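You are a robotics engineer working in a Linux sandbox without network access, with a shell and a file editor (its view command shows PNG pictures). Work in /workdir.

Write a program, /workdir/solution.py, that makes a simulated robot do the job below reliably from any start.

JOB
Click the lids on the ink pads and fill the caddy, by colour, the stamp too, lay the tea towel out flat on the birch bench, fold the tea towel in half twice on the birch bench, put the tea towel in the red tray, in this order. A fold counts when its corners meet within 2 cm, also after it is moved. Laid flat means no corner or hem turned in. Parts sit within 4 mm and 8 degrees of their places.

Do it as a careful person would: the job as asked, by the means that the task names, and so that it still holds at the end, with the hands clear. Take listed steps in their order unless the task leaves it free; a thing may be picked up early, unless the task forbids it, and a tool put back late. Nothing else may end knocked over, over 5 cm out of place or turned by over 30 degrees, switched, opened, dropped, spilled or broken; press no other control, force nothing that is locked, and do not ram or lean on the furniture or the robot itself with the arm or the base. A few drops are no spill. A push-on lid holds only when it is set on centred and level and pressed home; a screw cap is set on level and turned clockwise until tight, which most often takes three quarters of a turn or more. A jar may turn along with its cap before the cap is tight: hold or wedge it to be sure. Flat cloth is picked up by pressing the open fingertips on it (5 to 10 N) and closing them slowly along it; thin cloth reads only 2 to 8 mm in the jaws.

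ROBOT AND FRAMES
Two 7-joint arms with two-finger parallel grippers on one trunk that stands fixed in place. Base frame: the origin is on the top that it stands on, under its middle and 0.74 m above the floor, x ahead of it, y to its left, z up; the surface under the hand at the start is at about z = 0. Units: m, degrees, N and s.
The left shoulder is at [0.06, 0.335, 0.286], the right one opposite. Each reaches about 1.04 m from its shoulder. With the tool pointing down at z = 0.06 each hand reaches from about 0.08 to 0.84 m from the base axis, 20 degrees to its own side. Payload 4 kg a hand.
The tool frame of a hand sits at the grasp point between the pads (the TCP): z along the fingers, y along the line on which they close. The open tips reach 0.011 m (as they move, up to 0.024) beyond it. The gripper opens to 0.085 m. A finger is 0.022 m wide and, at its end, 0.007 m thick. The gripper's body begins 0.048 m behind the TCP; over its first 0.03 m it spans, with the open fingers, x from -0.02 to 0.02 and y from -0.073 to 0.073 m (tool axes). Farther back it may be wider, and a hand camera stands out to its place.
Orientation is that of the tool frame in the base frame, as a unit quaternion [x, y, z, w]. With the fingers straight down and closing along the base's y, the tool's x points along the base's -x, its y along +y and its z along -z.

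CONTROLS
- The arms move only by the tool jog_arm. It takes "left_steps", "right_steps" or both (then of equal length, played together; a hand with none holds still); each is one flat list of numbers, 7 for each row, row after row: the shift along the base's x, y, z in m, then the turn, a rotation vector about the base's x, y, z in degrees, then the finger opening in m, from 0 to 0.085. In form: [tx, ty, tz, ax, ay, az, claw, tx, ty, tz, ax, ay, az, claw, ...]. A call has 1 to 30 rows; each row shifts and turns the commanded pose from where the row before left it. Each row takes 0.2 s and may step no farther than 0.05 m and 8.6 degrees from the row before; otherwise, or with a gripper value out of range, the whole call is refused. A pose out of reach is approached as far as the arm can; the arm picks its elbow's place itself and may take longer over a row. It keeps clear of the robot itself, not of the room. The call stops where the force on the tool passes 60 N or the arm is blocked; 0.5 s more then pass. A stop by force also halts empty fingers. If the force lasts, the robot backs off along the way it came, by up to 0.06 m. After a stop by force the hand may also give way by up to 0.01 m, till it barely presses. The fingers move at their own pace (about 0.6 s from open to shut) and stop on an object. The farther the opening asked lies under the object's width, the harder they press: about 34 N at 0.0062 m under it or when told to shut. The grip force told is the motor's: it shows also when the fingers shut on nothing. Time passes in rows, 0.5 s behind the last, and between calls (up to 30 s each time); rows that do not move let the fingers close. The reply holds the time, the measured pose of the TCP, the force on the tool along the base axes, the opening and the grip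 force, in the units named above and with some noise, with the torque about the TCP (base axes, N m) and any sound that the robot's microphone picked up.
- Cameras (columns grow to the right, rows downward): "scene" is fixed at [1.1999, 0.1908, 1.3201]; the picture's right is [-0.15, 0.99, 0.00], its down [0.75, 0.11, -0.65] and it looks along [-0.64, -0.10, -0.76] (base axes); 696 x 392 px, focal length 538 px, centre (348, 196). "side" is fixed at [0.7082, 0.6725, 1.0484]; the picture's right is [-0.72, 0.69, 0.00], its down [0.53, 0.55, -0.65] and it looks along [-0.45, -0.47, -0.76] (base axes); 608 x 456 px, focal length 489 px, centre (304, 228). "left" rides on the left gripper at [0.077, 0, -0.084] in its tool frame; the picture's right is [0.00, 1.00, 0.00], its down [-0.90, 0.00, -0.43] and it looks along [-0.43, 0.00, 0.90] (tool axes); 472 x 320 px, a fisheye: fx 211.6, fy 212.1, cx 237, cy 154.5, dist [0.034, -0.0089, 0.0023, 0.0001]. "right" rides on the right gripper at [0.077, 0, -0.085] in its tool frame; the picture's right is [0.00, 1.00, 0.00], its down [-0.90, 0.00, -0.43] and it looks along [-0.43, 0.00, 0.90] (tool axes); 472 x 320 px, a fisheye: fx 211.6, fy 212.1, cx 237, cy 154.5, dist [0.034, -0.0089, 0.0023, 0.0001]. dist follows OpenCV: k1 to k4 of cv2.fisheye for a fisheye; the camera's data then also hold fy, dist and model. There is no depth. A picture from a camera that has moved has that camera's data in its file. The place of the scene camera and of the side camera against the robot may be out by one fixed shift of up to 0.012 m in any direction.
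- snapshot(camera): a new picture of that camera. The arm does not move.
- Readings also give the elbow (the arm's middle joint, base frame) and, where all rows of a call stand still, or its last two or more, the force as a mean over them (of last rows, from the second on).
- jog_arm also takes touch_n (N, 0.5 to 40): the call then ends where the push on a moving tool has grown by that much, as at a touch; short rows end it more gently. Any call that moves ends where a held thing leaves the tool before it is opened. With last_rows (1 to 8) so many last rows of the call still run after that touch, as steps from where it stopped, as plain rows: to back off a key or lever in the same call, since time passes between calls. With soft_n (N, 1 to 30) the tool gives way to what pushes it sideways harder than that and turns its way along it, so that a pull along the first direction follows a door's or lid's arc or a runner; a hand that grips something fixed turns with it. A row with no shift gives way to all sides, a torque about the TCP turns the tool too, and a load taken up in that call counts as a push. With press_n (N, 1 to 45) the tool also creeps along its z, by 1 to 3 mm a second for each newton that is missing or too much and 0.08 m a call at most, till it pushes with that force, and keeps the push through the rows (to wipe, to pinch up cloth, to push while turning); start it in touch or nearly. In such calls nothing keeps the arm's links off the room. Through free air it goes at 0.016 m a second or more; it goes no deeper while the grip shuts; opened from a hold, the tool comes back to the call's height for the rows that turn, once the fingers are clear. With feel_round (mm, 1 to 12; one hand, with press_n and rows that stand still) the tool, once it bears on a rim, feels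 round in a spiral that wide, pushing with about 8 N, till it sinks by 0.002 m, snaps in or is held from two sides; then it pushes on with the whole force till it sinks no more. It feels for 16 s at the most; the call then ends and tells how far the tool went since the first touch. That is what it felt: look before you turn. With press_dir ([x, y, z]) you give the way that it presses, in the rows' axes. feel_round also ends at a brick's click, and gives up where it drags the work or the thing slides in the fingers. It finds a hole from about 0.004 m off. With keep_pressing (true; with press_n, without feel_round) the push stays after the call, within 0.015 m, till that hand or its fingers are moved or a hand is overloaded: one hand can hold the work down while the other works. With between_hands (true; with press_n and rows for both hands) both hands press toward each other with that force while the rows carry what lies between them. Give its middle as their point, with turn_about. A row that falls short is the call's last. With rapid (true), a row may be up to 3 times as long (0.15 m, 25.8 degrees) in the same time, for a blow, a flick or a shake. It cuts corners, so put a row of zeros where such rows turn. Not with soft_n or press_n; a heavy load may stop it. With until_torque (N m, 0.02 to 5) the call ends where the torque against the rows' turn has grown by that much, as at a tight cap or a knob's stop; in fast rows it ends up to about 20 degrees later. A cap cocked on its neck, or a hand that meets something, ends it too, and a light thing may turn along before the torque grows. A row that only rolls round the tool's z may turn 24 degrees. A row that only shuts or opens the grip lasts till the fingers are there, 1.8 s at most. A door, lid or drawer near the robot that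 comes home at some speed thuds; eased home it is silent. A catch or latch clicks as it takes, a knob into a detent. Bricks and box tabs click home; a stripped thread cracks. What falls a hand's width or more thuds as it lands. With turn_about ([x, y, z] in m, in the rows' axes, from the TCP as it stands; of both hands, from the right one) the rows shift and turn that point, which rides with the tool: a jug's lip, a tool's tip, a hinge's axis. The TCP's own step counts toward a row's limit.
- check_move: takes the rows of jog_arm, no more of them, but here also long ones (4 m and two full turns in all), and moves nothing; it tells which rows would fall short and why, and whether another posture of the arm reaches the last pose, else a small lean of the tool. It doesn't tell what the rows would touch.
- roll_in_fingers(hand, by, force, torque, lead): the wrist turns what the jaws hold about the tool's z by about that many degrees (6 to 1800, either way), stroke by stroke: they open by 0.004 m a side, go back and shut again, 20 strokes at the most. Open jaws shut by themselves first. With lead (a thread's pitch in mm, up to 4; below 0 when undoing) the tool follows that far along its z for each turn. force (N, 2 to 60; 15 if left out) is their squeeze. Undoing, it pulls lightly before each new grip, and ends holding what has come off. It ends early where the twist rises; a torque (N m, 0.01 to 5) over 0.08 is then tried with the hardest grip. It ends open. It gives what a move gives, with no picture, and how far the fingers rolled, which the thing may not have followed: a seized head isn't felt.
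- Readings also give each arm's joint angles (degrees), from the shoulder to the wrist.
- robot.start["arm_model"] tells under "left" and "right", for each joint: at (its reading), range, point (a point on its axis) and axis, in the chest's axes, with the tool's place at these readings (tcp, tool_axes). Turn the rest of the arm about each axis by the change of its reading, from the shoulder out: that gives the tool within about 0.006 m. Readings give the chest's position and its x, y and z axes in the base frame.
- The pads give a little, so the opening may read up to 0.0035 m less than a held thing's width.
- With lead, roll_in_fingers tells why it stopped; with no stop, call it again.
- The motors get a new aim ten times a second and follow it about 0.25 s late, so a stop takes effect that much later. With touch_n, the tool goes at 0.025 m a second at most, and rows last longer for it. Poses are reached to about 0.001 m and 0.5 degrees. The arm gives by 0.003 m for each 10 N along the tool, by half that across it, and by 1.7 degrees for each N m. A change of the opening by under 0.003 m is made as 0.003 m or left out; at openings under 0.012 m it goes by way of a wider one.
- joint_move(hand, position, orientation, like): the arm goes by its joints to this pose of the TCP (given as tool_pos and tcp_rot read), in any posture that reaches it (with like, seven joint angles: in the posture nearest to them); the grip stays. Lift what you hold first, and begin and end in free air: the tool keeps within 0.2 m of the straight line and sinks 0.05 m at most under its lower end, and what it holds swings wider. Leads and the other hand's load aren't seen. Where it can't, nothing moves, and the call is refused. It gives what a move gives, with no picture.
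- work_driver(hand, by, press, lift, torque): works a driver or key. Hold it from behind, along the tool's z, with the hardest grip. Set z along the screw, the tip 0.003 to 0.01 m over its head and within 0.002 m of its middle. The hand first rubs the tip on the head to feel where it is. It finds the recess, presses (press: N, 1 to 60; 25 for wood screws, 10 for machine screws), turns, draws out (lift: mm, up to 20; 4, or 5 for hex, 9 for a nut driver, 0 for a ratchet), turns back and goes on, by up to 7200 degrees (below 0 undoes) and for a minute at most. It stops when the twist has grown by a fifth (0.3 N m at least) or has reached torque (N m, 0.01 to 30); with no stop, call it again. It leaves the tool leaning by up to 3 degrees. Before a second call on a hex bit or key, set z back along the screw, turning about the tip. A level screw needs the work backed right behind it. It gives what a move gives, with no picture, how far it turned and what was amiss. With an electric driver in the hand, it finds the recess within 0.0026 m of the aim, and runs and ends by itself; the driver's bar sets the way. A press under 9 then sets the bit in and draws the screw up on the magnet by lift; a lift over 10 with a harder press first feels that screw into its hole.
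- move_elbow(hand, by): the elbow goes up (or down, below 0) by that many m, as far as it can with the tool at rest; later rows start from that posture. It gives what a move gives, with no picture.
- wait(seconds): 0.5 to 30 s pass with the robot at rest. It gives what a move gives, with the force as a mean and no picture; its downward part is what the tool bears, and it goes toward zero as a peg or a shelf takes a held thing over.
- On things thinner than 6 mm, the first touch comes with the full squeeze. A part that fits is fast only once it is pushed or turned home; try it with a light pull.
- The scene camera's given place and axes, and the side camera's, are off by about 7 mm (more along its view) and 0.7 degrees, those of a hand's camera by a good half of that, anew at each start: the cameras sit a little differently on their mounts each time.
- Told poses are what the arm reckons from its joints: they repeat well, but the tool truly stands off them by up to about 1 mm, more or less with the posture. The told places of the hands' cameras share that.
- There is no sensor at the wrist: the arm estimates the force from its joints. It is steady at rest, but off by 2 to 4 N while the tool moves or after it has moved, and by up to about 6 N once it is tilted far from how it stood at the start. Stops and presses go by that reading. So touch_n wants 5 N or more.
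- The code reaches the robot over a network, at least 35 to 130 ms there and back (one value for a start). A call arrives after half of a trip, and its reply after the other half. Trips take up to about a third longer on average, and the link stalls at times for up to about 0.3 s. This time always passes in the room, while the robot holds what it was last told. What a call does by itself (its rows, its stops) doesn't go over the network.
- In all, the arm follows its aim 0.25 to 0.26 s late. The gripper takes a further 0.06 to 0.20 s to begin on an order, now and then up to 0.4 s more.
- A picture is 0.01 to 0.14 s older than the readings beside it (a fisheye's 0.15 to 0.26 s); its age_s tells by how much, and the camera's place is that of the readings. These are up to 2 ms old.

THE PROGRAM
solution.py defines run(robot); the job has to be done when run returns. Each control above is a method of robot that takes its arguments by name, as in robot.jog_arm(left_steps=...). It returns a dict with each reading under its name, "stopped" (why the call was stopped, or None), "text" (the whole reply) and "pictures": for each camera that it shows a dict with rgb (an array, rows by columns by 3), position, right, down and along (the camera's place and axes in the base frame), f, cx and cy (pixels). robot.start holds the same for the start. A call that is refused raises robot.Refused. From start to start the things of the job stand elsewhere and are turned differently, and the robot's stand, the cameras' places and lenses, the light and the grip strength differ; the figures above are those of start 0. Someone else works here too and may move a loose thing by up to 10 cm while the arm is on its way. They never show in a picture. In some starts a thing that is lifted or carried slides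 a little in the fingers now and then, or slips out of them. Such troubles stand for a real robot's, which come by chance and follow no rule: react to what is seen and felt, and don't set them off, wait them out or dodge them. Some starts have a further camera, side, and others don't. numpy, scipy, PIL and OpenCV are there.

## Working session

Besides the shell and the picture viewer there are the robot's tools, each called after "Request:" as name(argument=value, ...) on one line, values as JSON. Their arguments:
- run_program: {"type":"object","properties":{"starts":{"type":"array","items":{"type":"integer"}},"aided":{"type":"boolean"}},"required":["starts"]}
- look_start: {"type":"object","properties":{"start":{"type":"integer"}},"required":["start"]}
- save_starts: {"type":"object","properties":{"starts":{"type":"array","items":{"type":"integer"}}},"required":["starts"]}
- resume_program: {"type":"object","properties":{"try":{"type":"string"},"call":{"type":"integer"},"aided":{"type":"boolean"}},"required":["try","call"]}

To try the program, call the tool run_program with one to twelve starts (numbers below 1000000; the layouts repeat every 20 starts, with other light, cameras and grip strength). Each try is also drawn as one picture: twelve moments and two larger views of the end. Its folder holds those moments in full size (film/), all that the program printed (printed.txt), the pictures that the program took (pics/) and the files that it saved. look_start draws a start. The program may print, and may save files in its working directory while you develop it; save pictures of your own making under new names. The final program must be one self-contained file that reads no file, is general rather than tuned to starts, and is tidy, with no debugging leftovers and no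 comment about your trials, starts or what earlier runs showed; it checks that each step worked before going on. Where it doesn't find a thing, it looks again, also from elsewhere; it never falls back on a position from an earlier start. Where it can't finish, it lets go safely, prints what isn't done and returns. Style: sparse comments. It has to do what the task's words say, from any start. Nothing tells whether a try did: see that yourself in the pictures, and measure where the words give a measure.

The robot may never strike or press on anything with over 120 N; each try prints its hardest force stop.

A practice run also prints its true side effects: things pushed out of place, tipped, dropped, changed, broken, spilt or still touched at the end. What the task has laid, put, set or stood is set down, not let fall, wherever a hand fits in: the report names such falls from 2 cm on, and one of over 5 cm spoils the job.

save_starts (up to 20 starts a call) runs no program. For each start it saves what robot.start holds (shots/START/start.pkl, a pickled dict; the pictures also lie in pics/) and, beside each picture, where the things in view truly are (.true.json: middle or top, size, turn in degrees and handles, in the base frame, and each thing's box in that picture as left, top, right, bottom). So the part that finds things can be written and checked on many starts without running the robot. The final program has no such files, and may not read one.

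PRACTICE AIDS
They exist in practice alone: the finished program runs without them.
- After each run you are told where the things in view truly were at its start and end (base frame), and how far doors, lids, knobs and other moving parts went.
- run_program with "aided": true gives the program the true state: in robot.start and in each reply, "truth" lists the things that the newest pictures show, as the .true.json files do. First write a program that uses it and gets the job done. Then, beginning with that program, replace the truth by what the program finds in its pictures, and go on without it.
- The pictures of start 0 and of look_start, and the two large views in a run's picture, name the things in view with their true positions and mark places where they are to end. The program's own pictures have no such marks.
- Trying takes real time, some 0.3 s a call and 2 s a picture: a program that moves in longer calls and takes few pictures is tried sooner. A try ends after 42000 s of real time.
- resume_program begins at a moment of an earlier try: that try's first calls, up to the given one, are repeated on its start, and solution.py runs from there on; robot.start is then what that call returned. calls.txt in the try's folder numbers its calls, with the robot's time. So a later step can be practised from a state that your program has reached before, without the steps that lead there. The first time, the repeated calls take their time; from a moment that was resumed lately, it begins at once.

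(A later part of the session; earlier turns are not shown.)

```bash
cd /workdir && cut -c1-220 runs/062_start20/log.txt | head -70; ls runs/062_start20 | head -40; cat runs/062_start20/printed.txt | tail -5 | cut -c1-200
```

```text
STATE {'mount': {'left': [6.734931518013566e-05, 0.0022239898300074838, 0.002219283928207951, -0.003974362592678461, -0.0012969885563030236, -0.004366356919165335], 'right': [-0.0008862603009259231, -0.002424701792294094
 see c 353 t 616.2 [[101, 52, 5], [103, 51, 1], [541, 44, 3], [536, 49, 16]] 0.53 0.016
 see c 356 t 621.0 [[101, 52, 5], [103, 51, 1], [541, 44, 3], [536, 49, 16]] 0.53 0.016
  RISE 0.0129
[42.8, 42.4, -25.1, 74.6, 41.1, 79.0, 58.4]
slid c 362 t 636.7 [[149, 41, 6], [151, 40, 1], [584, 45, -9], [585, 50, 11]] 0.51 0.011
   miss 363 right [-0.0, -2.0, -5.0] [-0.1 -2.   0.6]
[(0.0027, 39.4), (0.0024, 39.6)]
[(0.0024, 40.1), (0.0024, 39.7)]
 elbow 371 l 0.08 [0.29 0.5  0.59] [0.23 0.32 0.67] 3.7
 see c 373 t 666.2 [[449, 81, 1], [453, 73, 3], [280, 68, 138], [280, 79, 141]] 0.3 0.145
  LOWER [0.4513 0.08  ] [ 0.4616 -0.0824] 0.1627 0.005
 see c 379 t 676.4 [[449, 81, 1], [453, 73, 3], [451, 78, 11], [451, 82, 21]] 0.26 0.023
SHAPE area 0.260 [228. 173.] [([454.0, 82.0], 1), ([460.0, -84.0], 0), ([243.0, -96.0], 2), ([233.0, 75.0], 2)]
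  shape [221. 218. 166. 172.] 2.4 0.26
  shape [221. 218. 166. 172.] 2.4 0.26
  SIDES [ 4.7  1.2 -0.7  4.6] 2.4 1.04
  shape [221. 218. 166. 172.] 2.4 0.26
 see c 382 t 681.7 [[449, 81, 1], [453, 73, 3], [451, 78, 11], [451, 82, 21]] 0.26 0.023
  RISE 0.0174
 trouble c 384 t 683.0 [[449, 81, 1], [453, 73, 3], [451, 78, 11], [451, 82, 21]] 0.26 0.023
 see c 390 t 691.0 [[449, 81, 1], [453, 73, 3], [451, 78, 11], [451, 82, 21]] 0.26 0.023
   miss 396 right [-0.0, -0.0, -4.0] [ 0.2 -0.7 -1.2]
 pinch c 396 [('r', [450.0, -63.0], -33, 81, 0.0051)]
   miss 398 right [0.0, 1.0, -4.0] [ 1.7 -2.4 -0.9]
 see c 400 t 719.2 [[124, -113, 15], [140, -115, 52], [146, -126, 53], [154, -141, 70]] 0.11 0.19
 see c 404 t 732.9 [[270, -52, 12], [202, -30, 37], [113, 1, 23], [100, -5, 1]] 0.21 0.07
 see c 406 t 734.4 [[270, -52, 12], [202, -30, 37], [113, 1, 23], [100, -5, 1]] 0.21 0.07
PRINT Trying again: the tea towel's lowest tip does not show.
   miss 408 right [-1.0, 1.0, -4.0] [ 1.  -0.6 -0.3]
 see c 410 t 746.8 [[89, -80, 25], [145, -108, 47], [147, -126, 51], [155, -138, 70]] 0.11 0.19
 see c 414 t 760.6 [[274, -71, 17], [208, -30, 24], [117, 17, 30], [113, -57, 1]] 0.21 0.069
 see c 416 t 762.1 [[274, -71, 17], [208, -30, 24], [117, 17, 30], [113, -57, 1]] 0.21 0.069
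PRINT Trying again: the tea towel's lowest tip does not show.
 trouble c 417 t 762.1 [[274, -71, 17], [208, -30, 24], [117, 17, 30], [113, -57, 1]] 0.21 0.069
 elbow 420 r 0.02 [ 0.28 -0.15  0.6 ] [ 0.28 -0.18  0.61] 1.1
 see c 427 t 779.5 [[315, -26, 1], [338, 37, 21], [399, 49, 1], [394, 80, 1]] 0.14 0.069
 pinch c 432 [('r', [249.0, -50.0], -121, 61, 0.0035)]
 see c 436 t 800.9 [[216, -53, 6], [235, -80, 1], [240, -80, 1], [247, -83, 8]] 0.09 0.198
 see c 440 t 813.0 [[246, -37, 1], [197, -15, 1], [197, -7, 2], [179, -11, 1]] 0.14 0.077
PRINT Trying again: the tea towel is not in sight.
 elbow 443 r 0.036 [-0.07 -0.25  0.68] [ 0.01 -0.3   0.7 ] 1.6
 see c 445 t 827.1 [[210, -68, 1], [236, -75, 1], [231, -78, 3], [240, -82, 4]] 0.09 0.197
 elbow 447 r 0.024 [ 0.18 -0.1   0.61] [ 0.19 -0.11  0.62] 1.3
 see c 450 t 841.5 [[270, -43, 11], [213, -13, 1], [218, -2, 2], [179, -11, 1]] 0.15 0.08
PRINT Trying again: the tea towel is not in sight.
 trouble c 451 t 841.5 [[270, -43, 11], [213, -13, 1], [218, -2, 2], [179, -11, 1]] 0.15 0.08
 elbow 454 r 0.035 [ 0.25 -0.1   0.58] [ 0.29 -0.19  0.61] 1.7
 see c 461 t 860.2 [[280, 60, 1], [317, 77, 1], [328, 65, 1], [340, 85, 1]] 0.13 0.074
 pinch c 467 [('l', [419.0, 42.0], -4, 84, 0.0032)]
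 see c 471 t 889.7 [[395, 40, 9], [374, 14, 1], [159, 97, 60], [98, 97, 86]] 0.24 0.206
 pinch c 475 [('r', [374.0, 41.0], -2, 67, 0.0035)]
   miss 476 right [-1.0, -1.0, -4.0] [-0.7  0.1 -2.1]
   miss 477 right [-1.0, -1.0, -4.0] [-0.8 -0.3 -3.1]
 stretch 0.361 [0.0032, 0.0035] [-0.4  0.4 -0.2]
 see c 485 t 921.2 [[119, -113, 186], [140, -98, 161], [268, -35, 1], [267, -28, 1]] 0.19 0.203
 pinch c 490 [('l', [364.0, 45.0], 48, 75, 0.0035)]
 stretch 0.4281 [0.0035, 0.0032] [-2.2 -2.4  0.6]
 see c 500 t 958.9 [[414, -88, 7], [409, -45, 1], [134, 95, 61], [133, 83, 73]] 0.24 0.185
   miss 505 right [-0.0, -1.0, -5.0] [-0.1 -0.8 -1.4]
 pinch c 505 [('r', [417.0, -56.0], -39, 77, 0.0024)]
   miss 506 right [-1.0, -1.0, -4.0] [1.6 0.  0. ]
   miss 507 right [0.0, -1.0, -5.0] [ 0.8 -2.4 -0.9]
 stretch 0.4354 [0.0035, 0.0024] [-0.4 -1.6  0.5]
 see c 515 t 995.7 [[123, -109, 152], [154, -90, 156], [327, -41, 1], [271, -23, 1]] 0.23 0.189
 pinch c 519 [('l', [340.0, 97.0], 45, 52, 0.0024)]
 stretch 0.444 [0.0024, 0.0024] [-0.7 -1.5  0. ]
 elbow 529 r 0.02 [ 0.26 -0.15  0.61] [ 0.27 -0.17  0.61] 1.0
 see c 530 t 1029.2 [[319, -80, 7], [336, -36, 8], [237, 75, 115], [170, 136, 54]] 0.26 0.194
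 elbow 532 r 0.02 [ 0.17 -0.1   0.62] [ 0.19 -0.12  0.63] 1.1
calls.txt
f0353_plan.jpg
f0356_plan.jpg
f0373_plan.jpg
f0379_plan.jpg
f0382_plan.jpg
f0384_trouble.jpg
f0390_plan.jpg
f0400_plan.jpg
f0404_plan.jpg
f0406_plan.jpg
f0410_plan.jpg
f0414_plan.jpg
f0416_plan.jpg
f0417_trouble.jpg
f0427_plan.jpg
f0436_plan.jpg
f0440_plan.jpg
f0445_plan.jpg
f0450_plan.jpg
f0451_trouble.jpg
f0461_plan.jpg
f0471_plan.jpg
f0485_plan.jpg
f0500_plan.jpg
f0515_plan.jpg
f0530_plan.jpg
f0543_trouble.jpg
f0544_trouble.jpg
film
film.png
log.txt
pics
printed.txt
solution.py
v0349.pkl
v0350.pkl
v0352.pkl
v0353.pkl
v0356.pkl
```

```bash
cd /workdir && cut -c1-200 runs/062_start20/log.txt | tail -n +71 | head -30; cat src/e_cloth.py
```

```text
 pinch c 536 [('r', [379.0, 3.0], -24, 85, 0.0041)]
 stretch 0.4012 [0.0024, 0.0035] [-1.4  0.6  0.4]
TROUBLE two opposite corners of the tea towel were not found
 trouble c 543 t 1056.2 [[385, -67, 286], [394, -44, 321], [438, -66, 1], [365, 2, 1]] 0.1 0.382
 trouble c 544 t 1056.2 [[385, -67, 286], [394, -44, 321], [438, -66, 1], [365, 2, 1]] 0.1 0.382
 elbow 547 r 0.02 [ 0.27 -0.13  0.59] [ 0.29 -0.19  0.61] 1.5


# ---------------------------------------------------------------- seeing the towel

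TOWEL = np.array([0.433, 0.334])


def across(v):
    return np.array([-v[1], v[0]])


def cloth_in(plan, wood, bare):
    """Light tints the wood gradually, while the cloth begins with a sharp step to a cooler colour."""
    a, b = np.moveaxis(chroma(plan.rgb) - wood, -1, 0)
    warmth = cv2.medianBlur(np.float32(b + a / 2), 3)
    stars = opened((np.abs(a + 0.04) > 0.26) & bare, 2)
    plain = bare & ~grown(stars, 4)
    high, low = cv2.dilate(np.where(plain, warmth, -1), disc(5)), cv2.erode(np.where(plain, warmth, 1), disc(5))
    step, share = plain & (high - low > 0.11), (warmth - low) / np.maximum(high - low, 0.01)
    cool = opened(step & (share < 0.45) & (low < -0.08) | plain & (warmth < -0.19), 1) | stars
    warm = step & (share > 0.65) & (warmth > -0.13) | ~grown(cool, 30)
    relief = np.uint8(np.where(bare, np.clip(100 + 300 * warmth, 0, 170), 255))
    labels = cv2.watershed(np.dstack([relief] * 3), np.int32(np.select([~bare, cool, warm], [3, 1, 2])))
    return (labels == 1) | (labels < 0) & (share < 0.5) & bare


def cloth_on_bench(bench, views, z=0.003, from_x=0.0):
    """Each spot is taken from the nearest view that shows it."""
    masks, ranges = [], []
    for view in views:
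        plan = Plan(view, (bench.edge - 0.26, 0.0), (0.27, 0.4), z, 0.0015)
        on_top = plan.xy[..., 0] < bench.edge - 0.007
        bare = np.uint8(plan.clear & on_top & (plan.xy[..., 0] > from_x))
        for corners, top in bench.obstacles():
            hull = np.r_[corners, view.pos[:2] + (corners - view.pos[:2]) * (view.pos[2] - z) / (view.pos[2] - top)]
            cv2.fillConvexPoly(bare, cv2.convexHull(np.int32((hull - plan.origin)[:, ::-1] / plan.step)), 0)
        masks.append(cloth_in(plan, bench.wood[view.hand], bare > 0))
        ranges.append(np.linalg.norm(plan.xy - view.pos[:2], axis=-1) + (bare == 0))
    mask = opened(closed(np.choose(np.argmin(ranges, axis=0), masks), 2), 1)
    return Cloth(plan, mask, (np.min(ranges, axis=0) >= 1) & on_top)


def cloth_in_tray(bench, view):
    plan = Plan(view, bench.tray.centre, 0.2, 0.01, 0.0015)
    red = paints(plan.rgb, bench.wood[view.hand])["tray"]
    return Cloth(plan, closed(opened(~red & plan.clear & (bench.tray.depth(plan.xy) > 0.0), 2), 12), ~plan.clear)


class Cloth:
    """The towel's outline."""

    def __init__(self, plan, mask, hidden):
        self.line = plan.largest(mask, 0.002)
        if self.line is None:
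            raise Trouble("the tea towel is not in sight")
        cells = np.int32(np.round((self.line - plan.origin) / plan.step))
        self.mask = cv2.fillPoly(np.zeros(mask.shape, np.uint8), [cells[:, ::-1]], 1) > 0
        self.hem = self.line[~grown(hidden, 2)[tuple(cells.T)]]
        self.points, self.cell = plan.xy[self.mask], plan.step ** 2
        self.area = len(self.points) * self.cell
        self.box = Box(self.line)

    def near(self, xy, radius):
        return self.points[np.linalg.norm(self.points - xy, axis=1) < radius]

    def tip(self, outward, around=None):
        """The point farthest that way."""
        line = self.line
        if around is not None:
            distance = np.linalg.norm(line - around, axis=1)
            line = line[distance < distance.min() + 0.04]
        reach = line @ outward
        tip = line[reach > reach.max() - 0.003].mean(0)
        return tip + outward * (reach.max() - tip @ outward)

    def shows(self, xy):
        """Is this a true end of the cloth, rather than the end of the view?"""
        return bool(np.any(np.linalg.norm(self.hem - xy, axis=1) < 0.004))

    def corner(self, quadrant):
        """Where the hems beside that corner would meet, and how much cloth is missing there."""
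        axes = self.box.axes * np.array(quadrant)[:, None]
        outward = unit(axes.sum(0))
        lines = []
        for k in (0, 1):
            for points in (self.hem, self.line)[:2 - k]:
                own = (points - self.tip(outward)) @ axes.T
                side = own[(own[:, k] > -0.11) & (own[:, k] < -0.02) & (own[:, 1 - k] > np.maximum(own[:, k], -0.04))]
                if len(side) > 18:
                    break
            else:
                raise Trouble("a corner of the tea towel is hidden")
            dx, dy, x, y = cv2.fitLine(np.float32(side * 1000), cv2.DIST_HUBER, 1.5, 0.01, 0.01).ravel()
            lines.append((-dy, dx, (dx * y - dy * x) / 1000))
        lines = np.array(lines)
        meeting = np.linalg.lstsq(lines[:, :2], lines[:, 2], rcond=None)[0] @ axes
        missing = float(meeting @ outward)
        return self.tip(outward) + meeting * (missing > 0), missing

    def shape(self):
        """The lengths of the left, right, far and near sides, and what is missing at the worst corner."""
        corners, missing = zip(*map(self.corner, QUADRANTS))
        return np.array([norm(corners[i] - corners[k]) for i, k in ((0, 3), (1, 2), (0, 1), (3, 2))]), max(missing)

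    def inside(self, edge, toward, depth):
        """The point so far in from the outline, on the line from edge to toward."""
        inward = unit(toward - edge)
        nearest = self.line[np.argmin(np.linalg.norm(self.line - edge, axis=1))]
        return edge + inward * ((nearest - edge) @ inward + depth)

    def straddle(self, tip, depth, inward=None):
        """A pinch across a tip with both fingers on the bench: its spot, the way into the cloth, its opening."""
        near = self.near(tip, 0.06) - tip
        inward = unit(near.mean(0)) if inward is None else inward
        along, aside = near @ inward, near @ across(inward)
        band = aside[along < along.min() + depth + 0.011]
        spot = tip + inward * (along.min() + depth) + across(inward) * (band.min() + band.max()) / 2
        return spot, inward, float(np.clip(np.ptp(band) + 0.012, 0.045, OPEN))
```

```bash
cd /workdir && cat src/d_ink.py
```

```text
# ---------------------------------------------------------------- lids, pads and stamp

LID_SEAT = 0.02             # a lid's rim above the foot of its pad
CARRY_HEIGHT = 0.064        # of the lowest point, clear of the stamp
GRIPS = {"lid": (0.037, 0.0025), "pad": (0.036, 0.007), "capped": (0.037, 0.013), "stamp": (0.025, 0.025)}

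# The camera ahead of and inward of the board's middle, its height, yaw and lean.
STATIONS = [(-0.12, 0.0, 0.27, 25, 20), (-0.03, 0.09, 0.28, 80, 5), (0.08, -0.04, 0.28, 80, 15), (-0.02, -0.09, 0.26, 30, 0)]


class InkJob:
    def __init__(self, arms, bench):
        if bench.board is None:
            raise Trouble("the ink board is not in sight")
        self.arms, self.bench = arms, bench
        self.hand = "left" if bench.board.centre[1] > 0 else "right"
        self.parts, self.wells, self.filled, self.upset = [], [], set(), set()
        self.surveys = 0
        self.held = None

    # Looking

    def pictures(self, hand, stations):
        views = []
        self.arms.claw[hand] = OPEN
        for ahead, inward, height, yaw, lean in stations:
            xy = self.bench.board.centre + [ahead, -SIDE[self.hand] * inward]
            self.arms.go({hand: [lens_pose(xy, height, down(SIDE[hand] * yaw, lean))]}, settle=1)
            views.append(self.arms.look(hand))
        return views

    def calibrate(self):
        """Find how each hand camera sits on its mount, from several views of the parts."""
        tours = {OTHER[self.hand]: [(-0.065, 0.1, 0.3, 0, 10), (-0.015, 0.04, 0.23, 90, 30),
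                                    (0.065, 0.09, 0.24, 180, 5), (0.005, 0.12, 0.21, 225, -10), (0.0, 0.22, 0.28, 180, 20)],
                 self.hand: [(-0.055, 0.1, 0.24, 90, -5), (0.075, 0.0, 0.25, 190, -5),
                             (0.035, -0.04, 0.22, 45, 20), (-0.055, 0.0, 0.34, 20, 10), *STATIONS[::-1]]}
        for hand, stations in tours.items():
            self.bench.park(OTHER[hand])
            views, wood = self.pictures(hand, stations), self.bench.wood[hand]
            mount = rough_mount(views, wood, self.bench.board.centre)
            self.bench.see_board(hand, max(views, key=lambda v: v.pos[2]))
            found = find_parts(views, wood, self.bench.board)
            level = [p for p in found if p.kind != "well" and self.bench.board.depth(p.xy) > 0.007]
            level += self.wells_among(found)
            for part in level:
                part.pose[2:] = CADDY_TOP if part.kind == "well" else BOARD_TOP, 0, 0
            self.arms.mount[hand] = fit(views, level, 2, (3, 2), mount) if len(level) > 4 else mount
        self.wells = self.wells_among(found)

    def wells_among(self, parts):
        wells = [p for p in parts if p.kind == "well" and self.bench.board.margins(p.xy).max() > 0
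                 and self.bench.board.depth(p.xy) > -0.13 and abs(p.foot[2] - CADDY_TOP) < 0.012]
        return list({w.colour: w for w in reversed(wells)}.values())

    def find_wells(self):
        middle = np.mean([w.xy for w in self.wells] or [self.bench.board.centre], axis=0)
        ahead, inward = (middle - self.bench.board.centre) * [1, -SIDE[self.hand]]
        for height in (0.24, 0.28, 0.21):
            views = self.pictures(self.hand, [(ahead + 0.04, inward + s, height, 25, 25) for s in (-0.04, 0.04)])
            wells = self.wells_among(find_parts(views, self.bench.wood[self.hand], self.bench.board))
            if len(wells) < len(COLOURS):
                continue
            plan = Plan(views[0], np.mean([w.xy for w in wells], axis=0), 0.1, CADDY_TOP, 0.001)
            radius = np.hypot(*(np.indices((51, 51)) - 25))
            outer, inner = np.abs(radius - 21.5) < 1.5, np.abs(radius - 16.5) < 1.5
            rims = cv2.filter2D(np.log(plan.rgb.mean(-1) + 10), -1, outer / outer.sum() - inner / inner.sum())
            rims[grown(~plan.clear, 25)] = 0
            apart = np.min([np.linalg.norm(plan.xy - w.xy, axis=-1) for w in wells], axis=0)
            rims[(apart < 0.045) | (Box(np.array([w.xy for w in wells])).depth(plan.xy) < -0.02)] = 0
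            wells.append(Part("well", "plain", at(plan.xy.reshape(-1, 2)[np.argmax(rims)], CADDY_TOP)))
            for well in wells:
                well.pose[2] = CADDY_TOP
            fit(views, wells, 2)
            if wells[-1].score > 0.4:
                self.wells = wells
                self.bench.caddy = Box(np.array([w.xy for w in wells]))
                return
        raise Trouble("the caddy's five wells were not found")

    def survey(self):
        """Find all loose parts anew, each time from somewhere a little else; look farther for those that rolled off."""
        self.surveys += 1
        self.parts, wanted = [], {w.colour for w in self.wells}
        dx, dy = min(0.01 * self.surveys, 0.07) * heading(137.0 * self.surveys)
        for inward in (0.0, 0.3, -0.17):
            views = self.pictures(self.hand, [(x + dx, y + dy + inward, z, yaw, lean) for x, y, z, yaw, lean in STATIONS])
            if self.surveys > 1 and not inward:
                self.follow_caddy(find_parts(views, self.bench.wood[self.hand], self.bench.board))
            found = find_parts(views, self.bench.wood[self.hand], self.bench.board, self.wells, self.upset)
            self.filled |= {p.colour for p in found if p.sunk and not inward}
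            self.add([p for p in found if p.colour in wanted])
            for colour in sorted(wanted):
                if colour in self.upset or not self.in_order(colour):
                    for part in [p for p in self.parts if p.colour == colour and p in found][:3]:
                        self.inspect(part)
            wanted = {c for c in self.upset - self.filled if sum(1 + (p.height > 0.03) for p in self.parts if p.colour == c) < 2}
            if not wanted:
                break
        self.filled -= {p.colour for p in self.parts if p.kind != "lid" and p.score > 0.55}
        self.upset = {w.colour for w in self.wells if not self.in_order(w.colour)} - self.filled

    def add(self, found):
        taken = [w.xy for w in self.wells if w.colour in self.filled] + [p.middle[:2] for p in self.parts]
        self.parts += [p for p in found if p.kind != "well" and not p.sunk and all(norm(p.middle[:2] - xy) > 0.015 for xy in taken)]
        self.parts.sort(key=lambda p: -p.score)

    def in_order(self, colour):
        kinds = sorted("fallen" if isinstance(p, Fallen) else p.kind for p in self.parts if p.colour == colour)
        return not kinds if colour in self.filled else kinds in (["lid", "pad"], ["capped"], ["stamp"])

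    def follow_caddy(self, parts):
        """The caddy is loose: move the wells to where their colours now show in the same pattern."""
        old, fits = np.array([complex(*w.xy) for w in self.wells]), []
        for trio in map(list, itertools.combinations(range(len(COLOURS)), 3)):
            seen = [[complex(*p.xy) for p in parts if p.colour == self.wells[k].colour] for k in trio]
            pattern = old - old[trio].mean()
            for new in itertools.product(*seen):
                places = np.mean(new) + pattern * np.exp(1j * np.angle(np.vdot(pattern[trio], new)))
                fits += [places] * int(np.abs(places[trio] - new).max() < 0.002)
        if fits and np.abs(np.median(fits, axis=0) - old).max() > 0.003:
            for well, place in zip(self.wells, np.median(fits, axis=0)):
                well.pose[:2] = place.real, place.imag
            self.bench.caddy = Box(np.array([w.xy for w in self.wells]))

    def inspect(self, part):
        """Tell a doubtful part from close, slanting views."""
        stations = []
        for yaw in (60, 180, 300):
            lens = part.middle[:2] - 0.12 * heading(SIDE[self.hand] * yaw)
            stations.append((*(lens - self.bench.board.centre) * [1, -SIDE[self.hand]], 0.18, yaw, -20))
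        views = self.pictures(self.hand, stations)
        found = find_parts(views, self.bench.wood[self.hand], self.bench.board, self.wells, self.upset & {part.colour})
        self.parts.remove(part)
        self.add([p for p in found if norm((p.middle - part.middle)[:2]) < 0.02])

    def on_edge(self, part):
        return -0.021 < self.bench.board.depth(part.xy) < 0.007

    def the(self, kind, colour):
        return next((p for p in self.parts if (p.kind, p.colour) == (kind, colour)), None)

    def check(self, part, rotation):
        """Hover beside the part and take its place once more."""
        z = CARRY_HEIGHT + (TIP if self.held is None else -rotation.apply(self.held[1])[2])
        lens, sight = rotation.apply(LENS), rotation.apply([-0.25, 0.0, 1.0])
        aside = lens + sight * (part.foot[2] + part.height - z - lens[2]) / sight[2]
        self.travel(at(part.xy - aside[:2], z), rotation)
        view, before = self.arms.look(self.hand), part.xy.copy()
        fit([view], [part], 2, (7, 4, 2))
        top = view.project(part.place(np.array([[[x, y, part.height] for x in (-0.01, 0, 0.01) for y in (-0.01, 0, 0.01)]])))
        tinted = part.colour == "plain" or sample(paints(view.rgb, self.bench.wood[self.hand])[part.colour], top).mean() > 0.1
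        if part.score < (0.27 if tinted and part.kind != "well" else 0.55) or norm(part.xy - before) > 0.007:
            raise Trouble(f"the {part.colour} {part.kind} is not where it was")
        return view

    # Handling

    def travel(self, position, rotation):
        """A leaning hand dips as it turns, so it goes in an arc."""
        ends = self.arms.aim[self.hand], (position, rotation)
        height = CARRY_HEIGHT + TIP + 0.002 * max(norm(yaw_and_tilt(r)[1]) for _, r in ends)
        above = [(at(p, max(p[2], height if self.held else CARRY_HEIGHT + 0.07)), r) for p, r in ends]
        self.arms.go({self.hand: above + [(position, rotation)]}, settle=1)

    def room(self, xy, yaw, width, skip):
        """Free space round the open fingers."""
        frame = np.array([heading(yaw), heading(yaw + 90)])
        others = [(p.middle[:2], 0.02) for p in self.parts if p not in skip]
        outside = all(norm(w.xy - xy) > 0.03 for w in self.wells)
        others += [(w.xy, 0.032 if outside else 0.02) for w in self.wells if norm(w.xy - xy) > 0.03]
        return min(norm(np.maximum(np.abs(frame @ (p - xy)) - [0.012, width / 2 + 0.018], 0)) - r for p, r in others)

    def best_turn(self, part, foot, lean, skip, along=None):
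        """The handiest orientation with this lean for the part standing at foot, or None."""
        options = []
        for yaw in range(-180, 180, 10):
            rotation = down(yaw, lean)
            if reachable(self.hand, *tip_pose(foot, foot[2] + 0.01, rotation)):
                cost = abs(wrap(yaw - SIDE[self.hand] * 30)) / 90 - 400 * min(self.room(foot[:2], yaw, GRIPS[part.kind][0], skip), 0.01)
                options.append((cost + (0 if along is None else 3 * abs(heading(yaw) @ along)), yaw))
        return down(min(options)[1], lean) if options else None

    def turns(self, part, foot, skip=()):
        board = self.bench.board
        along = board.axes[np.argmax(board.margins(part.xy))] if self.on_edge(part) else None
        for lean in (0, 10, 20, 28):
            take = self.best_turn(part, part.foot, lean, [part], along)
            give = self.best_turn(part, foot, lean, [part, *skip])
            if take is not None and give is not None:
                return take, give
        raise Trouble(f"the {part.colour} {part.kind} is out of reach")

    def pick(self, part, rotation):
        width, height = GRIPS[part.kind]
        self.arms.claw[self.hand] = width + 0.016
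        self.check(part, rotation)
        ground = BOARD_TOP if self.on_edge(part) else part.foot[2]
        self.take(part, at(part.place(UP * (height + 0.005)), ground), height, width, rotation)

    def take(self, part, foot, height, width, rotation):
        arms, hand = self.arms, self.hand
        position, _ = tip_pose(foot, foot[2] + height - 0.001 + 0.011 * norm(rotation.apply(UP)[:2]), rotation)
        arms.follow({hand: [(at(position, arms.aim[hand][0][2]), rotation), (position + UP * 0.025, None)]}, settle=1)
        if arms.move(hand, position, rotation, touch_n=9, speed=0.025)["stopped"] or norm(arms.pos(hand) - position) > 0.003:
            raise Trouble(f"the fingers did not get round the {part.colour} {part.kind}")
        self.clamp(part, foot, width, CARRY_HEIGHT - foot[2])

    def clamp(self, part, foot, width, lift):
        arms, hand = self.arms, self.hand
        arms.grip(hand, width - 0.009, hold=1)
        if abs(arms.gap(hand) - width + 0.001) > 0.004:
            arms.grip(hand, width + 0.016)
            raise Trouble(f"the {part.colour} {part.kind} is not in the fingers")
        self.held = part, arms.rot(hand).inv().apply(foot - arms.pos(hand)) * [1, 0, 1], width
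        arms.shift(hand, UP * lift, speed=0.15)
        self.still_held()

    def still_held(self):
        part, _, width = self.held
        if self.arms.gap(self.hand) < width - 0.006:
            self.held = None
            raise Trouble(f"the {part.colour} {part.kind} slipped out of the fingers")

    def held_foot(self):
        return self.arms.pos(self.hand) + self.arms.rot(self.hand).apply(self.held[1])

    def check_hold(self, view):
        self.still_held()
        part = Part(self.held[0].kind, self.held[0].colour, self.held_foot())
        fit([view], [part], 2, (9, 5, 3))
        if norm(part.foot - self.held_foot()) > (0.003 if part.score > 0.62 else 0.006):
            raise Trouble(f"the {part.colour} {part.kind} slid in the fingers")

    def lower(self, foot, rotation, slow):
        """Bring the held part down on foot, the last stretch by touch; tells how far above it stopped."""
        arms, hand = self.arms, self.hand
        position = foot - rotation.apply(self.held[1])
        if norm((position - arms.pos(hand))[:2]) > 0.07 or (rotation * arms.rot(hand).inv()).magnitude() > 0.3:
            self.travel(at(position, arms.aim[hand][0][2]), rotation)
        arms.move(hand, at(position, arms.aim[hand][0][2]), rotation, speed=0.12)
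        arms.move(hand, position + UP * slow, rotation, speed=0.1, settle=1)
        self.still_held()
        arms.move(hand, position - UP * 0.0015, rotation, touch_n=7, speed=0.01)
        return self.held_foot()[2] - foot[2]

    def press(self, force, rows=4, **options):
        still = [np.r_[np.zeros(6), self.arms.claw[self.hand]]] * rows
        return self.arms.rows({self.hand: still}, press_n=force, press_dir=[0, 0, -1], **options)

    def rise(self):
        position = self.arms.aim[self.hand][0]
        self.arms.move(self.hand, at(position, max(position[2], CARRY_HEIGHT + TIP)), speed=0.15)

    def let_go(self):
        arms, hand = self.arms, self.hand
        if arms.force(hand)[2] > 6:
            arms.shift(hand, UP * 0.0003 * (arms.force(hand)[2] - 3))
        arms.grip(hand, self.held[2] + 0.012)
        self.held = None
        self.rise()

    def free_spot(self, part):
        board = self.bench.board
        spots = board.centre + np.dstack(np.meshgrid(*[np.arange(-0.3, 0.3, 0.005)] * 2)).reshape(-1, 2)
        depth = board.depth(spots)
        room = np.min([np.linalg.norm(spots - p.middle[:2], axis=1) for p in self.parts if p is not part]
                      + [np.linalg.norm(spots - w.xy, axis=1) - 0.02 for w in self.wells], axis=0)
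        merit = np.minimum(room, 0.065) - 0.05 * np.linalg.norm(spots - part.xy, axis=1) - 0.01 * (depth < 0)
        merit -= (depth > -0.035) & (depth < 0.022) | (depth < -0.05) | (spots[:, 0] > board.corners()[:, 0].max())
        merit -= np.linalg.norm(spots - SHOULDER[self.hand][:2], axis=1) < 0.28
        best = np.argmax(merit)
        return at(spots[best], BOARD_TOP * (depth[best] > 0))

    def set_level(self, part):
        spot = self.free_spot(part)
        take, give = self.turns(part, spot)
        self.pick(part, take)
        self.lower(spot, give, 0.016)
        self.let_go()
        part.pose[:] = *spot, 0, 0

    def clear_spot(self, part):
        """On the board, with room beside it for a hand that leans far outward."""
        others = [p.middle[:2] for p in self.parts if p is not part] + [w.xy for w in self.wells]
        spots = self.bench.board.centre + list(itertools.product((0.03, 0.005, 0.06), (0.0, -0.035, 0.035, -0.07, 0.07)))
        reach = [[0, SIDE[self.hand] * y] for y in (0.0, 0.06, 0.12)]
        return at(max(spots, key=lambda s: min(0.12, *(norm(s + r - p) for r in reach for p in others))), BOARD_TOP)

    def stand_up(self, part):
        """Bring a fallen part to a clear spot and turn it upright there, a quarter turn with each grip."""
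        arms, hand, width, lying = self.arms, self.hand, 0.0365, part.toward is not None
        spot, yaw = self.clear_spot(part), SIDE[hand] * 90
        if lying:
            around = 180 * (abs(wrist_roll(hand, part.middle, down(part.toward + 180))) > 155)
            take = eased(hand, part.middle, down(part.toward + 180 + around))[1]
        else:
            around, take = 0, self.turns(part, spot)[0]
        arms.claw[hand] = width + 0.016
        self.check(part, take)
        self.take(part, at(part.place(UP * 0.009), part.ground), 0.013 if lying else part.height - 0.011, width, take)
        self.lower(spot, down(yaw + around) * down(yaw_and_tilt(take)[0]).inv() * take, 0.012)
        before, after = down(yaw, -30), down(yaw, 62)
        for grip, ahead in () if around else ((part.height - 0.009, 0.018), (0.013, 0.009))[lying:]:
            arms.grip(hand, width + 0.008)
            self.held = None
            arms.go({hand: [tip_pose(spot, BOARD_TOP + grip + up, before) for up in (0.003, 0.0)]}, spin=20, settle=2)
            self.clamp(part, spot + [0, SIDE[hand] * ahead, grip], width, 0.02)
            arms.go({hand: [tip_pose(spot, BOARD_TOP + 0.035, after)]}, spin=30)
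            self.lower(spot, after, 0.01)
        self.let_go()

    def put_down(self):
        if self.held is not None:
            part, spot = self.held[0], self.free_spot(self.held[0])
            lean = norm(yaw_and_tilt(self.arms.aim[self.hand][1])[1])
            try:
                self.arms.shift(self.hand, UP * max(0.0, CARRY_HEIGHT - self.held_foot()[2]))
                turn = self.best_turn(part, spot, lean, [part])
                self.lower(spot, self.arms.aim[self.hand][1] if turn is None else turn, 0.02)
                self.let_go()
            except Trouble:
                self.held = None
        self.rise()

    def cap(self, lid, pad):
        arms, hand = self.arms, self.hand
        take, give = self.turns(lid, pad.foot + UP * LID_SEAT, [pad])
        self.pick(lid, take)
        self.check_hold(self.check(pad, give))
        seat, snaps = pad.foot + UP * LID_SEAT, arms.snaps
        if self.lower(seat, give, 0.012) > 0.005:
            self.press(12, feel_round=4)
        if self.held_foot()[2] - seat[2] > 0.005:
            raise Trouble(f"the {lid.colour} lid did not go over its pad")
        if arms.snaps == snaps:
            self.press(20)
        self.let_go()
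        self.parts.remove(lid)
        for force in (30, 45):
            if arms.snaps == snaps:
                arms.claw[hand] = 0.008
                top = tip_pose(seat, seat[2] + lid.height + 0.004, give)
                arms.move(hand, top[0] + UP * 0.02, give)
                arms.move(hand, *top, speed=0.04)
                self.press(force, rows=8)
                self.rise()

    def stow(self, part, well):
        floor = well.foot - UP * WELL_DEPTH
        take, give = self.turns(part, floor)
        self.pick(part, take)
        self.check_hold(self.check(well, give))
        floor = well.foot - UP * WELL_DEPTH
        if self.lower(floor, give, WELL_DEPTH + 0.005) > 0.003:
            self.press(9, feel_round=4)
        if self.held_foot()[2] - floor[2] > 0.003:
            raise Trouble(f"the {part.colour} {part.kind} did not go into its well")
        self.let_go()
        self.parts.remove(part)
        self.filled.add(well.colour)

    # The job

    def next_steps(self):
        todo = [p for p in self.parts if p is self.the(p.kind, p.colour) and p.colour not in self.filled]
        fallen = [(self.stand_up, p) for p in todo if isinstance(p, Fallen)]
        ready = [w for w in self.wells if w.colour not in self.filled and all(p.colour != w.colour for _, p in fallen)]
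        tilted = [(self.set_level, p) for p in todo if not isinstance(p, Fallen) and (self.on_edge(p) or norm(p.tilt) > 8)]
        lids = [(self.cap, self.the("lid", w.colour), self.the("pad", w.colour)) for w in ready]
        loose = [(self.stow, self.the("stamp" if w.colour == "plain" else "capped", w.colour), w) for w in ready]
        return tilted or list(filter(all, lids)) or list(filter(all, loose)) or fallen[:1]

    def run(self):
        for _ in range(24):
            self.survey()
            if len(self.filled) == len(self.wells):
                return
            try:
                for step, *things in self.next_steps():
                    step(*things)
            except Trouble as trouble:
                print(f"Trying again: {trouble}.")
                self.upset.add(things[0].colour)
                self.put_down()
        raise Trouble("wells still empty: " + ", ".join(w.colour for w in self.wells if w.colour not in self.filled))
```

```bash
cd /workdir && python3 dev/s.py 060 | cut -c1-900; cat dev/s.py
```

```text
== 060_start40 INK c260 rt516|st.470|st.453|st.451|st.438|st.443|st.445|st.502|st.291|c410[431 432 334 323] 2.2 0.967 (T 0.96 z12)|g2.1/2.1|g2.1/1.5|c439[432 428 330 329] 4.0 0.991 (T 0.98 z7)|RISE 1 (T 1)|c458[440 433 162 168] 3.1 0.502 (T 9)|g3.2w/2.9|g2.9w/2.5|LOW 165 1|c480[217 219 169 168] 3.9 0.256 (T 10)|g6.5w/4.4|g4.7w/4.0|c501 TRAY 1.692 5.104 3.506 0.253 0.019 (T 10)|INK c511 rt2914|PRINT The caddy is filled and T lies folded in the tray.
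== 060_start41 INK c254 rt501|st.478|st.526|st.289|c331[435 410 337 321] 3.0 0.906 (T 0.9 z15)|g1.7/1.7|g1.7/1.7|c360[443 429 337 311] 10.0 0.968 (T 0.95 z7)|g1.7/1.7|g1.7/1.7|c387[431 435 329 336] 4.9 1.001 (T 0.99 z7)|RISE 3 (T 1)|c405[437 440 163 163] 2.2 0.504 (T 8)|g2.4/2.4|g2.4/2.4|LOW 167 3|c430[219 221 166 168] 2.2 0.26 (T 6)|g4.1/4.1|g4.1/4.1|c451 TRAY 4.621 7.861 2.928 0.26 0.017 (T 6)|INK c460 rt2064|PRINT The caddy is filled and T lies folded in the tray.
== 060_start42 !163 stopped in row 5 (right hand): the held thing left the tool; the comma|*: the orange pad is not where it was.|*: the orange lid did not go over its pad.|*: the orange lid did not go over its pad.|*: the orange lid did not go over its pad.|*: the orange lid did not go over its pad.|*: the orange lid did not go over its pad.|*: the orange lid did not go over its pad.|*: the orange lid did not go over its pad.|*: the orange lid did not go over its pad.|*: the orange lid did not go over its pad.|*: the orange lid did not go over its pad.|*: the orange lid did not go over its pad.|*: the orange lid did not go over its pad.|INK c754 rt1965|PRINT Not done: the caddy is not filled and T is not spread, folded or in the tr
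== 060_start43 INK c211 rt413|st.392|st.440|st.488|st.281|c300[437 406 329 308] 3.2 0.908 (T 0.9 z1)|g2.0/2.0w|g2.0/2.0w|c329[437 433 335 335] 3.4 1.009 (T 1.0 z10)|RISE 4 (T 5)|c347[437 442 161 163] 4.2 0.501 (T 9)|g4.3w/2.8|g2.4/2.4|LOW 160 4|LOW 164 3|c374[220 220 164 168] 2.4 0.256 (T 16)|g6.4w/4.3|g4.1/4.1|!393 left OOR: row 1|c394 TRAY 3.479 7.426 1.599 0.256 0.014 (T 21)|INK c410 rt2152|PRINT The caddy is filled and T lies folded in the tray.
== 060_start44 !192 stopped in row 7 (right hand): the held thing left the tool; the comma|*: the blue capped slipped out of the fingers.|!209 stopped in row 10 (right hand): the held thing left the tool; the comm|*: the plain stamp slipped out of the fingers.|*: the blue lid is not where it was.|INK c329 rt571|PRINT Not done: the caddy is not filled and T is not spread, folded or in the tr
== 060_start45 !78 stopped in row 4 (right hand): the held thing left the tool; the comma|*: the red lid slipped out of the fingers.|!254 stopped in row 4 (right hand): it sank and bears again, or is held fro|INK c277 rt570|st.409|st.391|st.417|st.475|st.495|st.295|c398[431 379 338 321] 2.4 0.928 (T 0.92 z6)|g1.9/1.6|g1.9/1.6|c427[429 433 334 333] 2.1 1.002 (T 1.0 z5)|RISE 6 (T 5)|**: T is not in the fingers.|st.453|st.485|st.483|st.526|st.315|c545[429 415 329 331] 2.9 0.955 (T 0.95 z14)|g1.9/1.6|g1.9/1.6|c576[430 431 336 336] 2.4 0.999 (T 0.99 z7)|RISE 3 (T 1)|c593[434 432 165 160] 1.1 0.499 (T 12)|g4.0w/3.5w|g2.9w/3.2w|LOW 167 6|c616[220 224 172 168] 5.6 0.264 (T 13)|g4.8/5.1w|g4.0/4.5w|c635 TRAY 1.408 7.311 2.854 0.252 0.015 (T 11)|INK c645 rt3801|PRINT The caddy is filled and T lies folded in the tray.
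== 060_start46 INK c199 rt413|st.493|st.431|st.453|st.410|st.491|st.261|c320[434 437 330 297] 5.6 0.956 (T 0.95 z7)|g2.0/1.6|g2.0/1.6|c350[434 418 338 332] 8.2 0.995 (T 1.0 z11)|g2.0/2.4|g2.0/2.4|c377[404 408 334 333] 3.9 0.933 (T 0.92 z12)|g2.0/2.0|g2.0/2.0|c405[431 434 332 334] 2.9 1.009 (T 1.0 z6)|RISE 3 (T 1)|c423[439 441 163 166] 5.0 0.505 (T 6)|g2.8/2.8|g2.4/2.8|LOW 165 5|c444[217 222 171 170] 4.7 0.26 (T 9)|g4.4/4.4|g4.0/4.0|c464 TRAY 2.015 6.170 4.308 0.255 0.013 (T 12)|INK c473 rt2657|PRINT The caddy is filled and T lies folded in the tray.
== 060_start47 !187 stopped in row 4 (right hand): it sank and bears again, or is held fro|INK c252 rt507|st.475|st.476|st.485|st.425|st.524|st.299|c370[428 424 336 325] 5.1 0.961 (T 0.96 z14)|g1.5/1.5|g1.5/1.5|c400[433 427 333 332] 3.8 0.995 (T 0.99 z1)|RISE 1 (T 1)|c419[437 443 162 165] 1.3 0.502 (T 18)|g2.4/2.8|g2.4/2.4|LOW 163 3|c440[221 221 169 169] 1.9 0.261 (T 14)|g4.1/4.1|g4.1/4.1|c461 TRAY 4.094 6.472 3.533 0.258 0.013 (T 12)|INK c470 rt2460|PRINT The caddy is filled and T lies folded in the tray.
== 060_start48 INK c224 rt453|st.371|st.436|st.459|st.432|st.512|st.245|c342[433 433 249 279] 3.6 0.769 (T 0.76 z11)|**: a long hem of T is turned in.|st.518|st.290|c402[430 425 321 318] 3.5 0.957 (T 0.95 z11)|g1.9/1.6|g1.6/1.6|c432[435 434 333 336] 8.7 1.007 (T 1.0 z5)|g1.9/1.9|g1.6/1.9|c459[435 434 336 334] 3.3 1.015 (T 1.0 z10)|RISE 8 (T 10)|c477[437 442 165 167] 3.9 0.509 (T 10)|g3.2w/3.5w|g2.9w/3.2w|LOW 165 5|c499[216 221 173 170] 5.2 0.263 (T 16)|g4.0/4.0|g4.0/3.5|**: a layer of T has slipped out of the fingers.|*: T's lowest tip does not show.|*: T's lowest tip does not show.|*: a hand did not get to its place.|*: a hand did not get to its place.|!590 stopped in row 4 (right hand): the force on the tool passed its limit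 |*: T's lowest tip does not show.|*: T's lowest tip does not show.|st.242|st.455|st.469|!704 left OOR: row 4 (row 4: the arm would meet the other arm; short by 0.0
== 060_start49 *: the green capped slid in the fingers.|INK c283 rt589|st.46|st.523|st.302|c359[434 418 334 322] 3.6 0.962 (T 0.96 z8)|g2.4w/1.8|g2.1w/1.8|c388[437 428 332 329] 2.7 0.992 (T 0.99 z5)|RISE 1 (T 1)|c406[441 434 159 165] 2.6 0.502 (T 6)|g2.4/2.4|g2.4/2.4|LOW 164 0|c431[218 214 166 168] 2.7 0.254 (T 10)|!432 left OOR: row 10 (row 10: joint 1, 7 at its end (1 is at the shoulder)|g4.6/5.3w|g3.8/4.9w|c451 TRAY 2.342 6.48 1.624 0.256 0.023 (T 10)|INK c460 rt1941|PRINT The caddy is filled and T lies folded in the tray.
# s.py RUN [starts...]: short story
import sys,glob,re,numpy as np,itertools
for d in sorted(glob.glob(f'runs/{sys.argv[1]}_start*')):
    if len(sys.argv)>2 and d.split('start')[1] not in sys.argv[2:]: continue
    out=[];tr=None;last=None
    for l in open(d+'/log.txt'):
        l=l.rstrip().replace('np.float64','')
        m=re.match(r' see c (\d+) t \S+(?: (\[\[.*\]\]) (\S+))?',l)
        if m: c=int(m[1]); tr=m[2] and (np.array(eval(m[2])),m[3])
        elif l.startswith(' stretch'): out.append('st'+l.split()[1][1:5])
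        elif l.startswith('PRINT'): out.append(re.sub('PRINT (Starting on the tea towel again|Trying again)',lambda m:'*'*(1+len(m[0])//25),l).replace('the tea towel','T')[:80])
        elif l.startswith('INKDONE'): out.append('INK c%s rt%s'%(l.split()[1],l.split()[-1]))
        elif l.startswith('  shape') and c!=last:
            last=c; a=float(l.split()[-1]); s=re.sub(r'\. ?\]',']',l[8:].replace('. ',' '))
            if tr:
                P=tr[0]; D=np.linalg.norm(P[:,None]-P,axis=-1)
                s+=' (T %s z%d)'%(tr[1],P[:,2].max()) if a>0.6 else ' (T %d)'%(np.sort(D,1)[:,1].max() if a>0.35 else D.max())
            out.append(f'c{c}'+s)
        elif l.startswith('  LOWER'): out.append('LOW %.0f %.0f'%tuple(1000*float(x) for x in l.split()[-2:]))
        elif l.startswith('  RISE') and 'None' not in l: out.append('RISE %.0f'%(1000*float(l.split()[-1]))+(' (T %d)'%tr[0][np.argmax(tr[0][:,:2].sum(1)),2] if tr else ''))
        elif l.startswith('[('): out.append('g'+'/'.join('%.1f'%(g*1000)+'w'*(F<20) for g,F in eval(l)))
        elif l.startswith('TRAY'): out.append('c%d TRAY '%c+' '.join(x[:5] for x in re.findall(r'-?\d+\.\d*',l))+(' (T %d)'%np.linalg.norm(tr[0][:,None]-tr[0],axis=-1).max() if tr else ''))
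        elif l.startswith('   !!'):
            n=l.split()[1]; items=[x for x in eval(l[l.index('['):]) if not re.match('heard|stops so far|the right tool went',x) and not ('left the tool' in x and 'row 1 ' in x)]
            if items: out.append('!'+n+' '+items[0].replace(' hand out of reach, approached as far as the arm can',' OOR')[:70])
    print('==',d[5:],'|'.join(out))
```

```bash
cd /workdir && nproc; free -g | head -2; df -h . | tail -1; cat dev/ed.py; cat exp/r_all.py; cat exp/dbg.py; cat exp/dbg_ink.py; cat exp/drop.py
```

```text
2
               total        used        free      shared  buff/cache   available
Mem:               3           0           3           0           0           3
/dev/vda        252G  4.9G   77G   6% /
def sub(f,*pairs):
    s=open(f).read()
    for a,b in pairs:
        if isinstance(a,tuple): i=s.index(a[0]); a=s[i:s.index(a[1],i) if a[1] else None]
        assert a in s,a
        s=s.replace(a,b)
    open(f,'w').write(s)

_wrap(InkJob,'find_wells',lambda s,r:s.bench.caddy and state(s.arms,s.bench))
_wrap(InkJob,'run',lambda s,r:log('INKDONE',_C[0],s.arms.now['clock'],'snaps',s.arms.snaps,'rt %.0f'%(_tm.time()-_T0)))
_wrap(TowelJob,'spread',lambda s,r:log('SPREAD',r is not None,_C[0],s.arms.now['clock']))
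_wrap(Cloth,'shape',lambda s,r:r and log('  shape',np.round(r[0]*1000),round(r[1]*1000,1),round(s.area/TOWEL.prod(),3)))
_pd=TowelJob.put_down
def _put_down(s):
    scene(s.arms,'trouble')
    if _tm.time()-_T0>LIMIT: raise Trouble('debug time limit')
    _pd(s)
TowelJob.put_down=_put_down
LIMIT=5400

import pickle as _pk, time as _tm
_T0=_tm.time()
def log(*x):
    with np.printoptions(precision=4,suppress=True,linewidth=200), open('log.txt','a') as f: print(*[round(float(v),4) if isinstance(v,(float,np.floating)) else v for v in x],file=f)
def brief(a,h,tag=''):
    log(tag,h,'t',a.now['clock'],'rt %.0f'%(_tm.time()-_T0),a.now[h+'_tool_pos'],'F',a.now[h+'_ft_force'],'gap',a.gap(h),a.now[h+'_grasp_force'],'j',a.now[h+'_joint angles'])
def truth(a,name):
    return [t for t in a.now.get('truth',[]) if t['name']==name]
_N=[0]; _C=[0]
def film(a,tag,cams=('scene',)):
    for c in cams:
        v=a.call('snapshot',camera=c)['pictures'][c]; _N[0]+=1
        cv2.imwrite('f%03d_%s.jpg'%(_N[0],tag),v['rgb'][...,::-1])
    t=truth(a,'tea towel')
    if t: log('  TOWEL',tag,'call',_C[0],(np.array(t[0]['own_corners'])*1000).round().astype(int).tolist(),t[0].get('lies_open'),t[0].get('top_z'),{k:v for k,v in t[0].items() if k not in('name','centre','corners','top_z','own_corners','lies_open')})
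    return np.array(t[0]['own_corners']) if t else None
_call=Arms.call
def _logged(self,name,**args):
    e0=name=='move_elbow' and (self.now[args['hand']+'_elbow'],self.now['clock']); r=_call(self,name,**args); _C[0]+=1
    if e0: log(' elbow',_C[0],args['hand'][0],round(args['by'],3),np.round(e0[0],2),np.round(r[args['hand']+'_elbow'],2),round(r['clock']-e0[1],1))
    if name!='snapshot':
        extra=[l[:170] for l in r['text'].split('\n') if not l.startswith(('left_','right_','chest','clock','taken','left joints allow','right joints allow')) and 'by as much as was asked' not in l]
        if extra: log('   !!',_C[0],r['clock'],name,extra)
    elif args['camera'] in HANDS:
        _pk.dump(dict(self.now,hand=args['camera'],mount=self.mount[args['camera']]),open('v%04d.pkl'%_C[0],'wb'))
    return r
Arms.call=_logged
_track=Arms._track
def _tr(self,hand,rows,lost):
    p=self.aim[hand][0]+np.sum(np.array(rows)[:,:3],0); _track(self,hand,rows,lost); m=self.pos(hand)-p
    if not lost and norm(m)>0.004: log('   miss',_C[0],hand,np.round(m*1000).tolist(),self.force(hand))
Arms._track=_tr

_print=print
def print(*x,**k): _print(*x,**k) if k else log('PRINT',*x)
def _near(a,xy,names=('round ink pad','ink pad lid','star stamp')):
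    return [(t['name'][-3:],(np.round((np.array(t['centre'])[:2]-xy[:2])*1000,1)).tolist(),t['foot_top_z'],t['tilt']) for t in a.now.get('truth',[]) if t['name'] in names and norm(np.array(t['centre'])[:2]-xy[:2])<0.02]
def _wrap(cls,name,after):
    f=getattr(cls,name)
    def g(self,*x,**k):
        r=None
        try: r=f(self,*x,**k); return r
        finally: after(self,r,*x)
    setattr(cls,name,g)
_fit=fit; _LAST=[]
def fit(views,parts,*x):
    r=_fit(views,parts,*x); _LAST.append(parts[0]); del _LAST[:-5]; return r
_wrap(InkJob,'calibrate',lambda s,r:log('mount',{h:np.round(m,4).tolist() for h,m in s.arms.mount.items()},'board',s.bench.board.centre,s.bench.board.half,'edge',s.bench.edge,'tray',s.bench.tray and (s.bench.tray.centre,s.bench.tray.half),s.bench.wood))
_wrap(InkJob,'find_wells',lambda s,r:log('wells',[(w.colour[0],np.round(w.xy*1000,1).tolist(),round(w.score,2)) for w in s.wells]))
_wrap(InkJob,'survey',lambda s,r:log('SURVEY',_C[0],s.arms.now['clock'],' '.join(_nm(p)+'*'*int(s.on_edge(p)) for p in s.parts),''.join(c[0] for c in s.filled),[(t['name'][-3:],t['centre'],t['tilt']) for t in s.arms.now.get('truth',[]) if t.get('tilt',0)>25] or ''))
_wrap(InkJob,'inspect',lambda s,r,p:log('INSPECT',_C[0],_nm(p),[_nm(q) for q in s.parts if norm(q.middle-p.middle)<0.025],[(x[0],x[3]) for x in _near(s.arms,p.middle)]))
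_wrap(InkJob,'stand_up',lambda s,r,p:log('STOOD',_C[0],_nm(p)))
def _nm(p): return '%s.%s%s:%.2f'%(p.colour[0],p.kind,'' if not isinstance(p,Fallen) else '^' if p.toward is None else '>%d'%p.toward,p.score)
_wrap(InkJob,'check',lambda s,r,p,rot:log(' check',p.colour,p.kind,'%.2f'%p.score,_near(s.arms,p.xy)))
_wrap(InkJob,'check_hold',lambda s,r,v:s.held and log('  hold %.2f'%_LAST[-1].score,np.round((_LAST[-1].xy-s.held_foot()[:2])*1000,1),_near(s.arms,s.held_foot())[:1]))
_wrap(InkJob,'lower',lambda s,r,f,*x:s.held and log('  lower',np.round((s.held_foot()-f)*1000,1),s.arms.force(s.hand),s.arms.gap(s.hand)))
_wrap(InkJob,'press',lambda s,r,f,*x:log('  press',f,s.held_foot() if s.held else s.arms.pos(s.hand),s.arms.force(s.hand)))

_rng=np.random.default_rng(); _DROPPED=set(); _travel=InkJob.travel
def _drop_travel(s,position,rotation):
    if s.held and not isinstance(s.held[0],Fallen):
        key=(s.held[0].kind,s.held[0].colour)
        if key not in _DROPPED:
            _DROPPED.add(key)
            if _rng.random()<0.55:
                a,h=s.arms,s.hand; p=a.aim[h][0]; d=(position-p)*[1,1,0]; a.shift(h,d*_rng.random()*0.6+UP*0.02*_rng.random())
                st=unit(d)*0.03; w=s.held[2]
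                a.rows({h:[np.r_[st,0,0,0,w+0.002]]*3}); a.grip(h,w-0.009,hold=1); log('DROP',key,_C[0])
    _travel(s,position,rotation)
InkJob.travel=_drop_travel
def run(robot):
    a=Arms(robot); b=Bench(a); i=InkJob(a,b); i.calibrate(); i.find_wells()
    try: i.run(); log('RESULT ok')
    except Trouble as e: log('RESULT',e)
```

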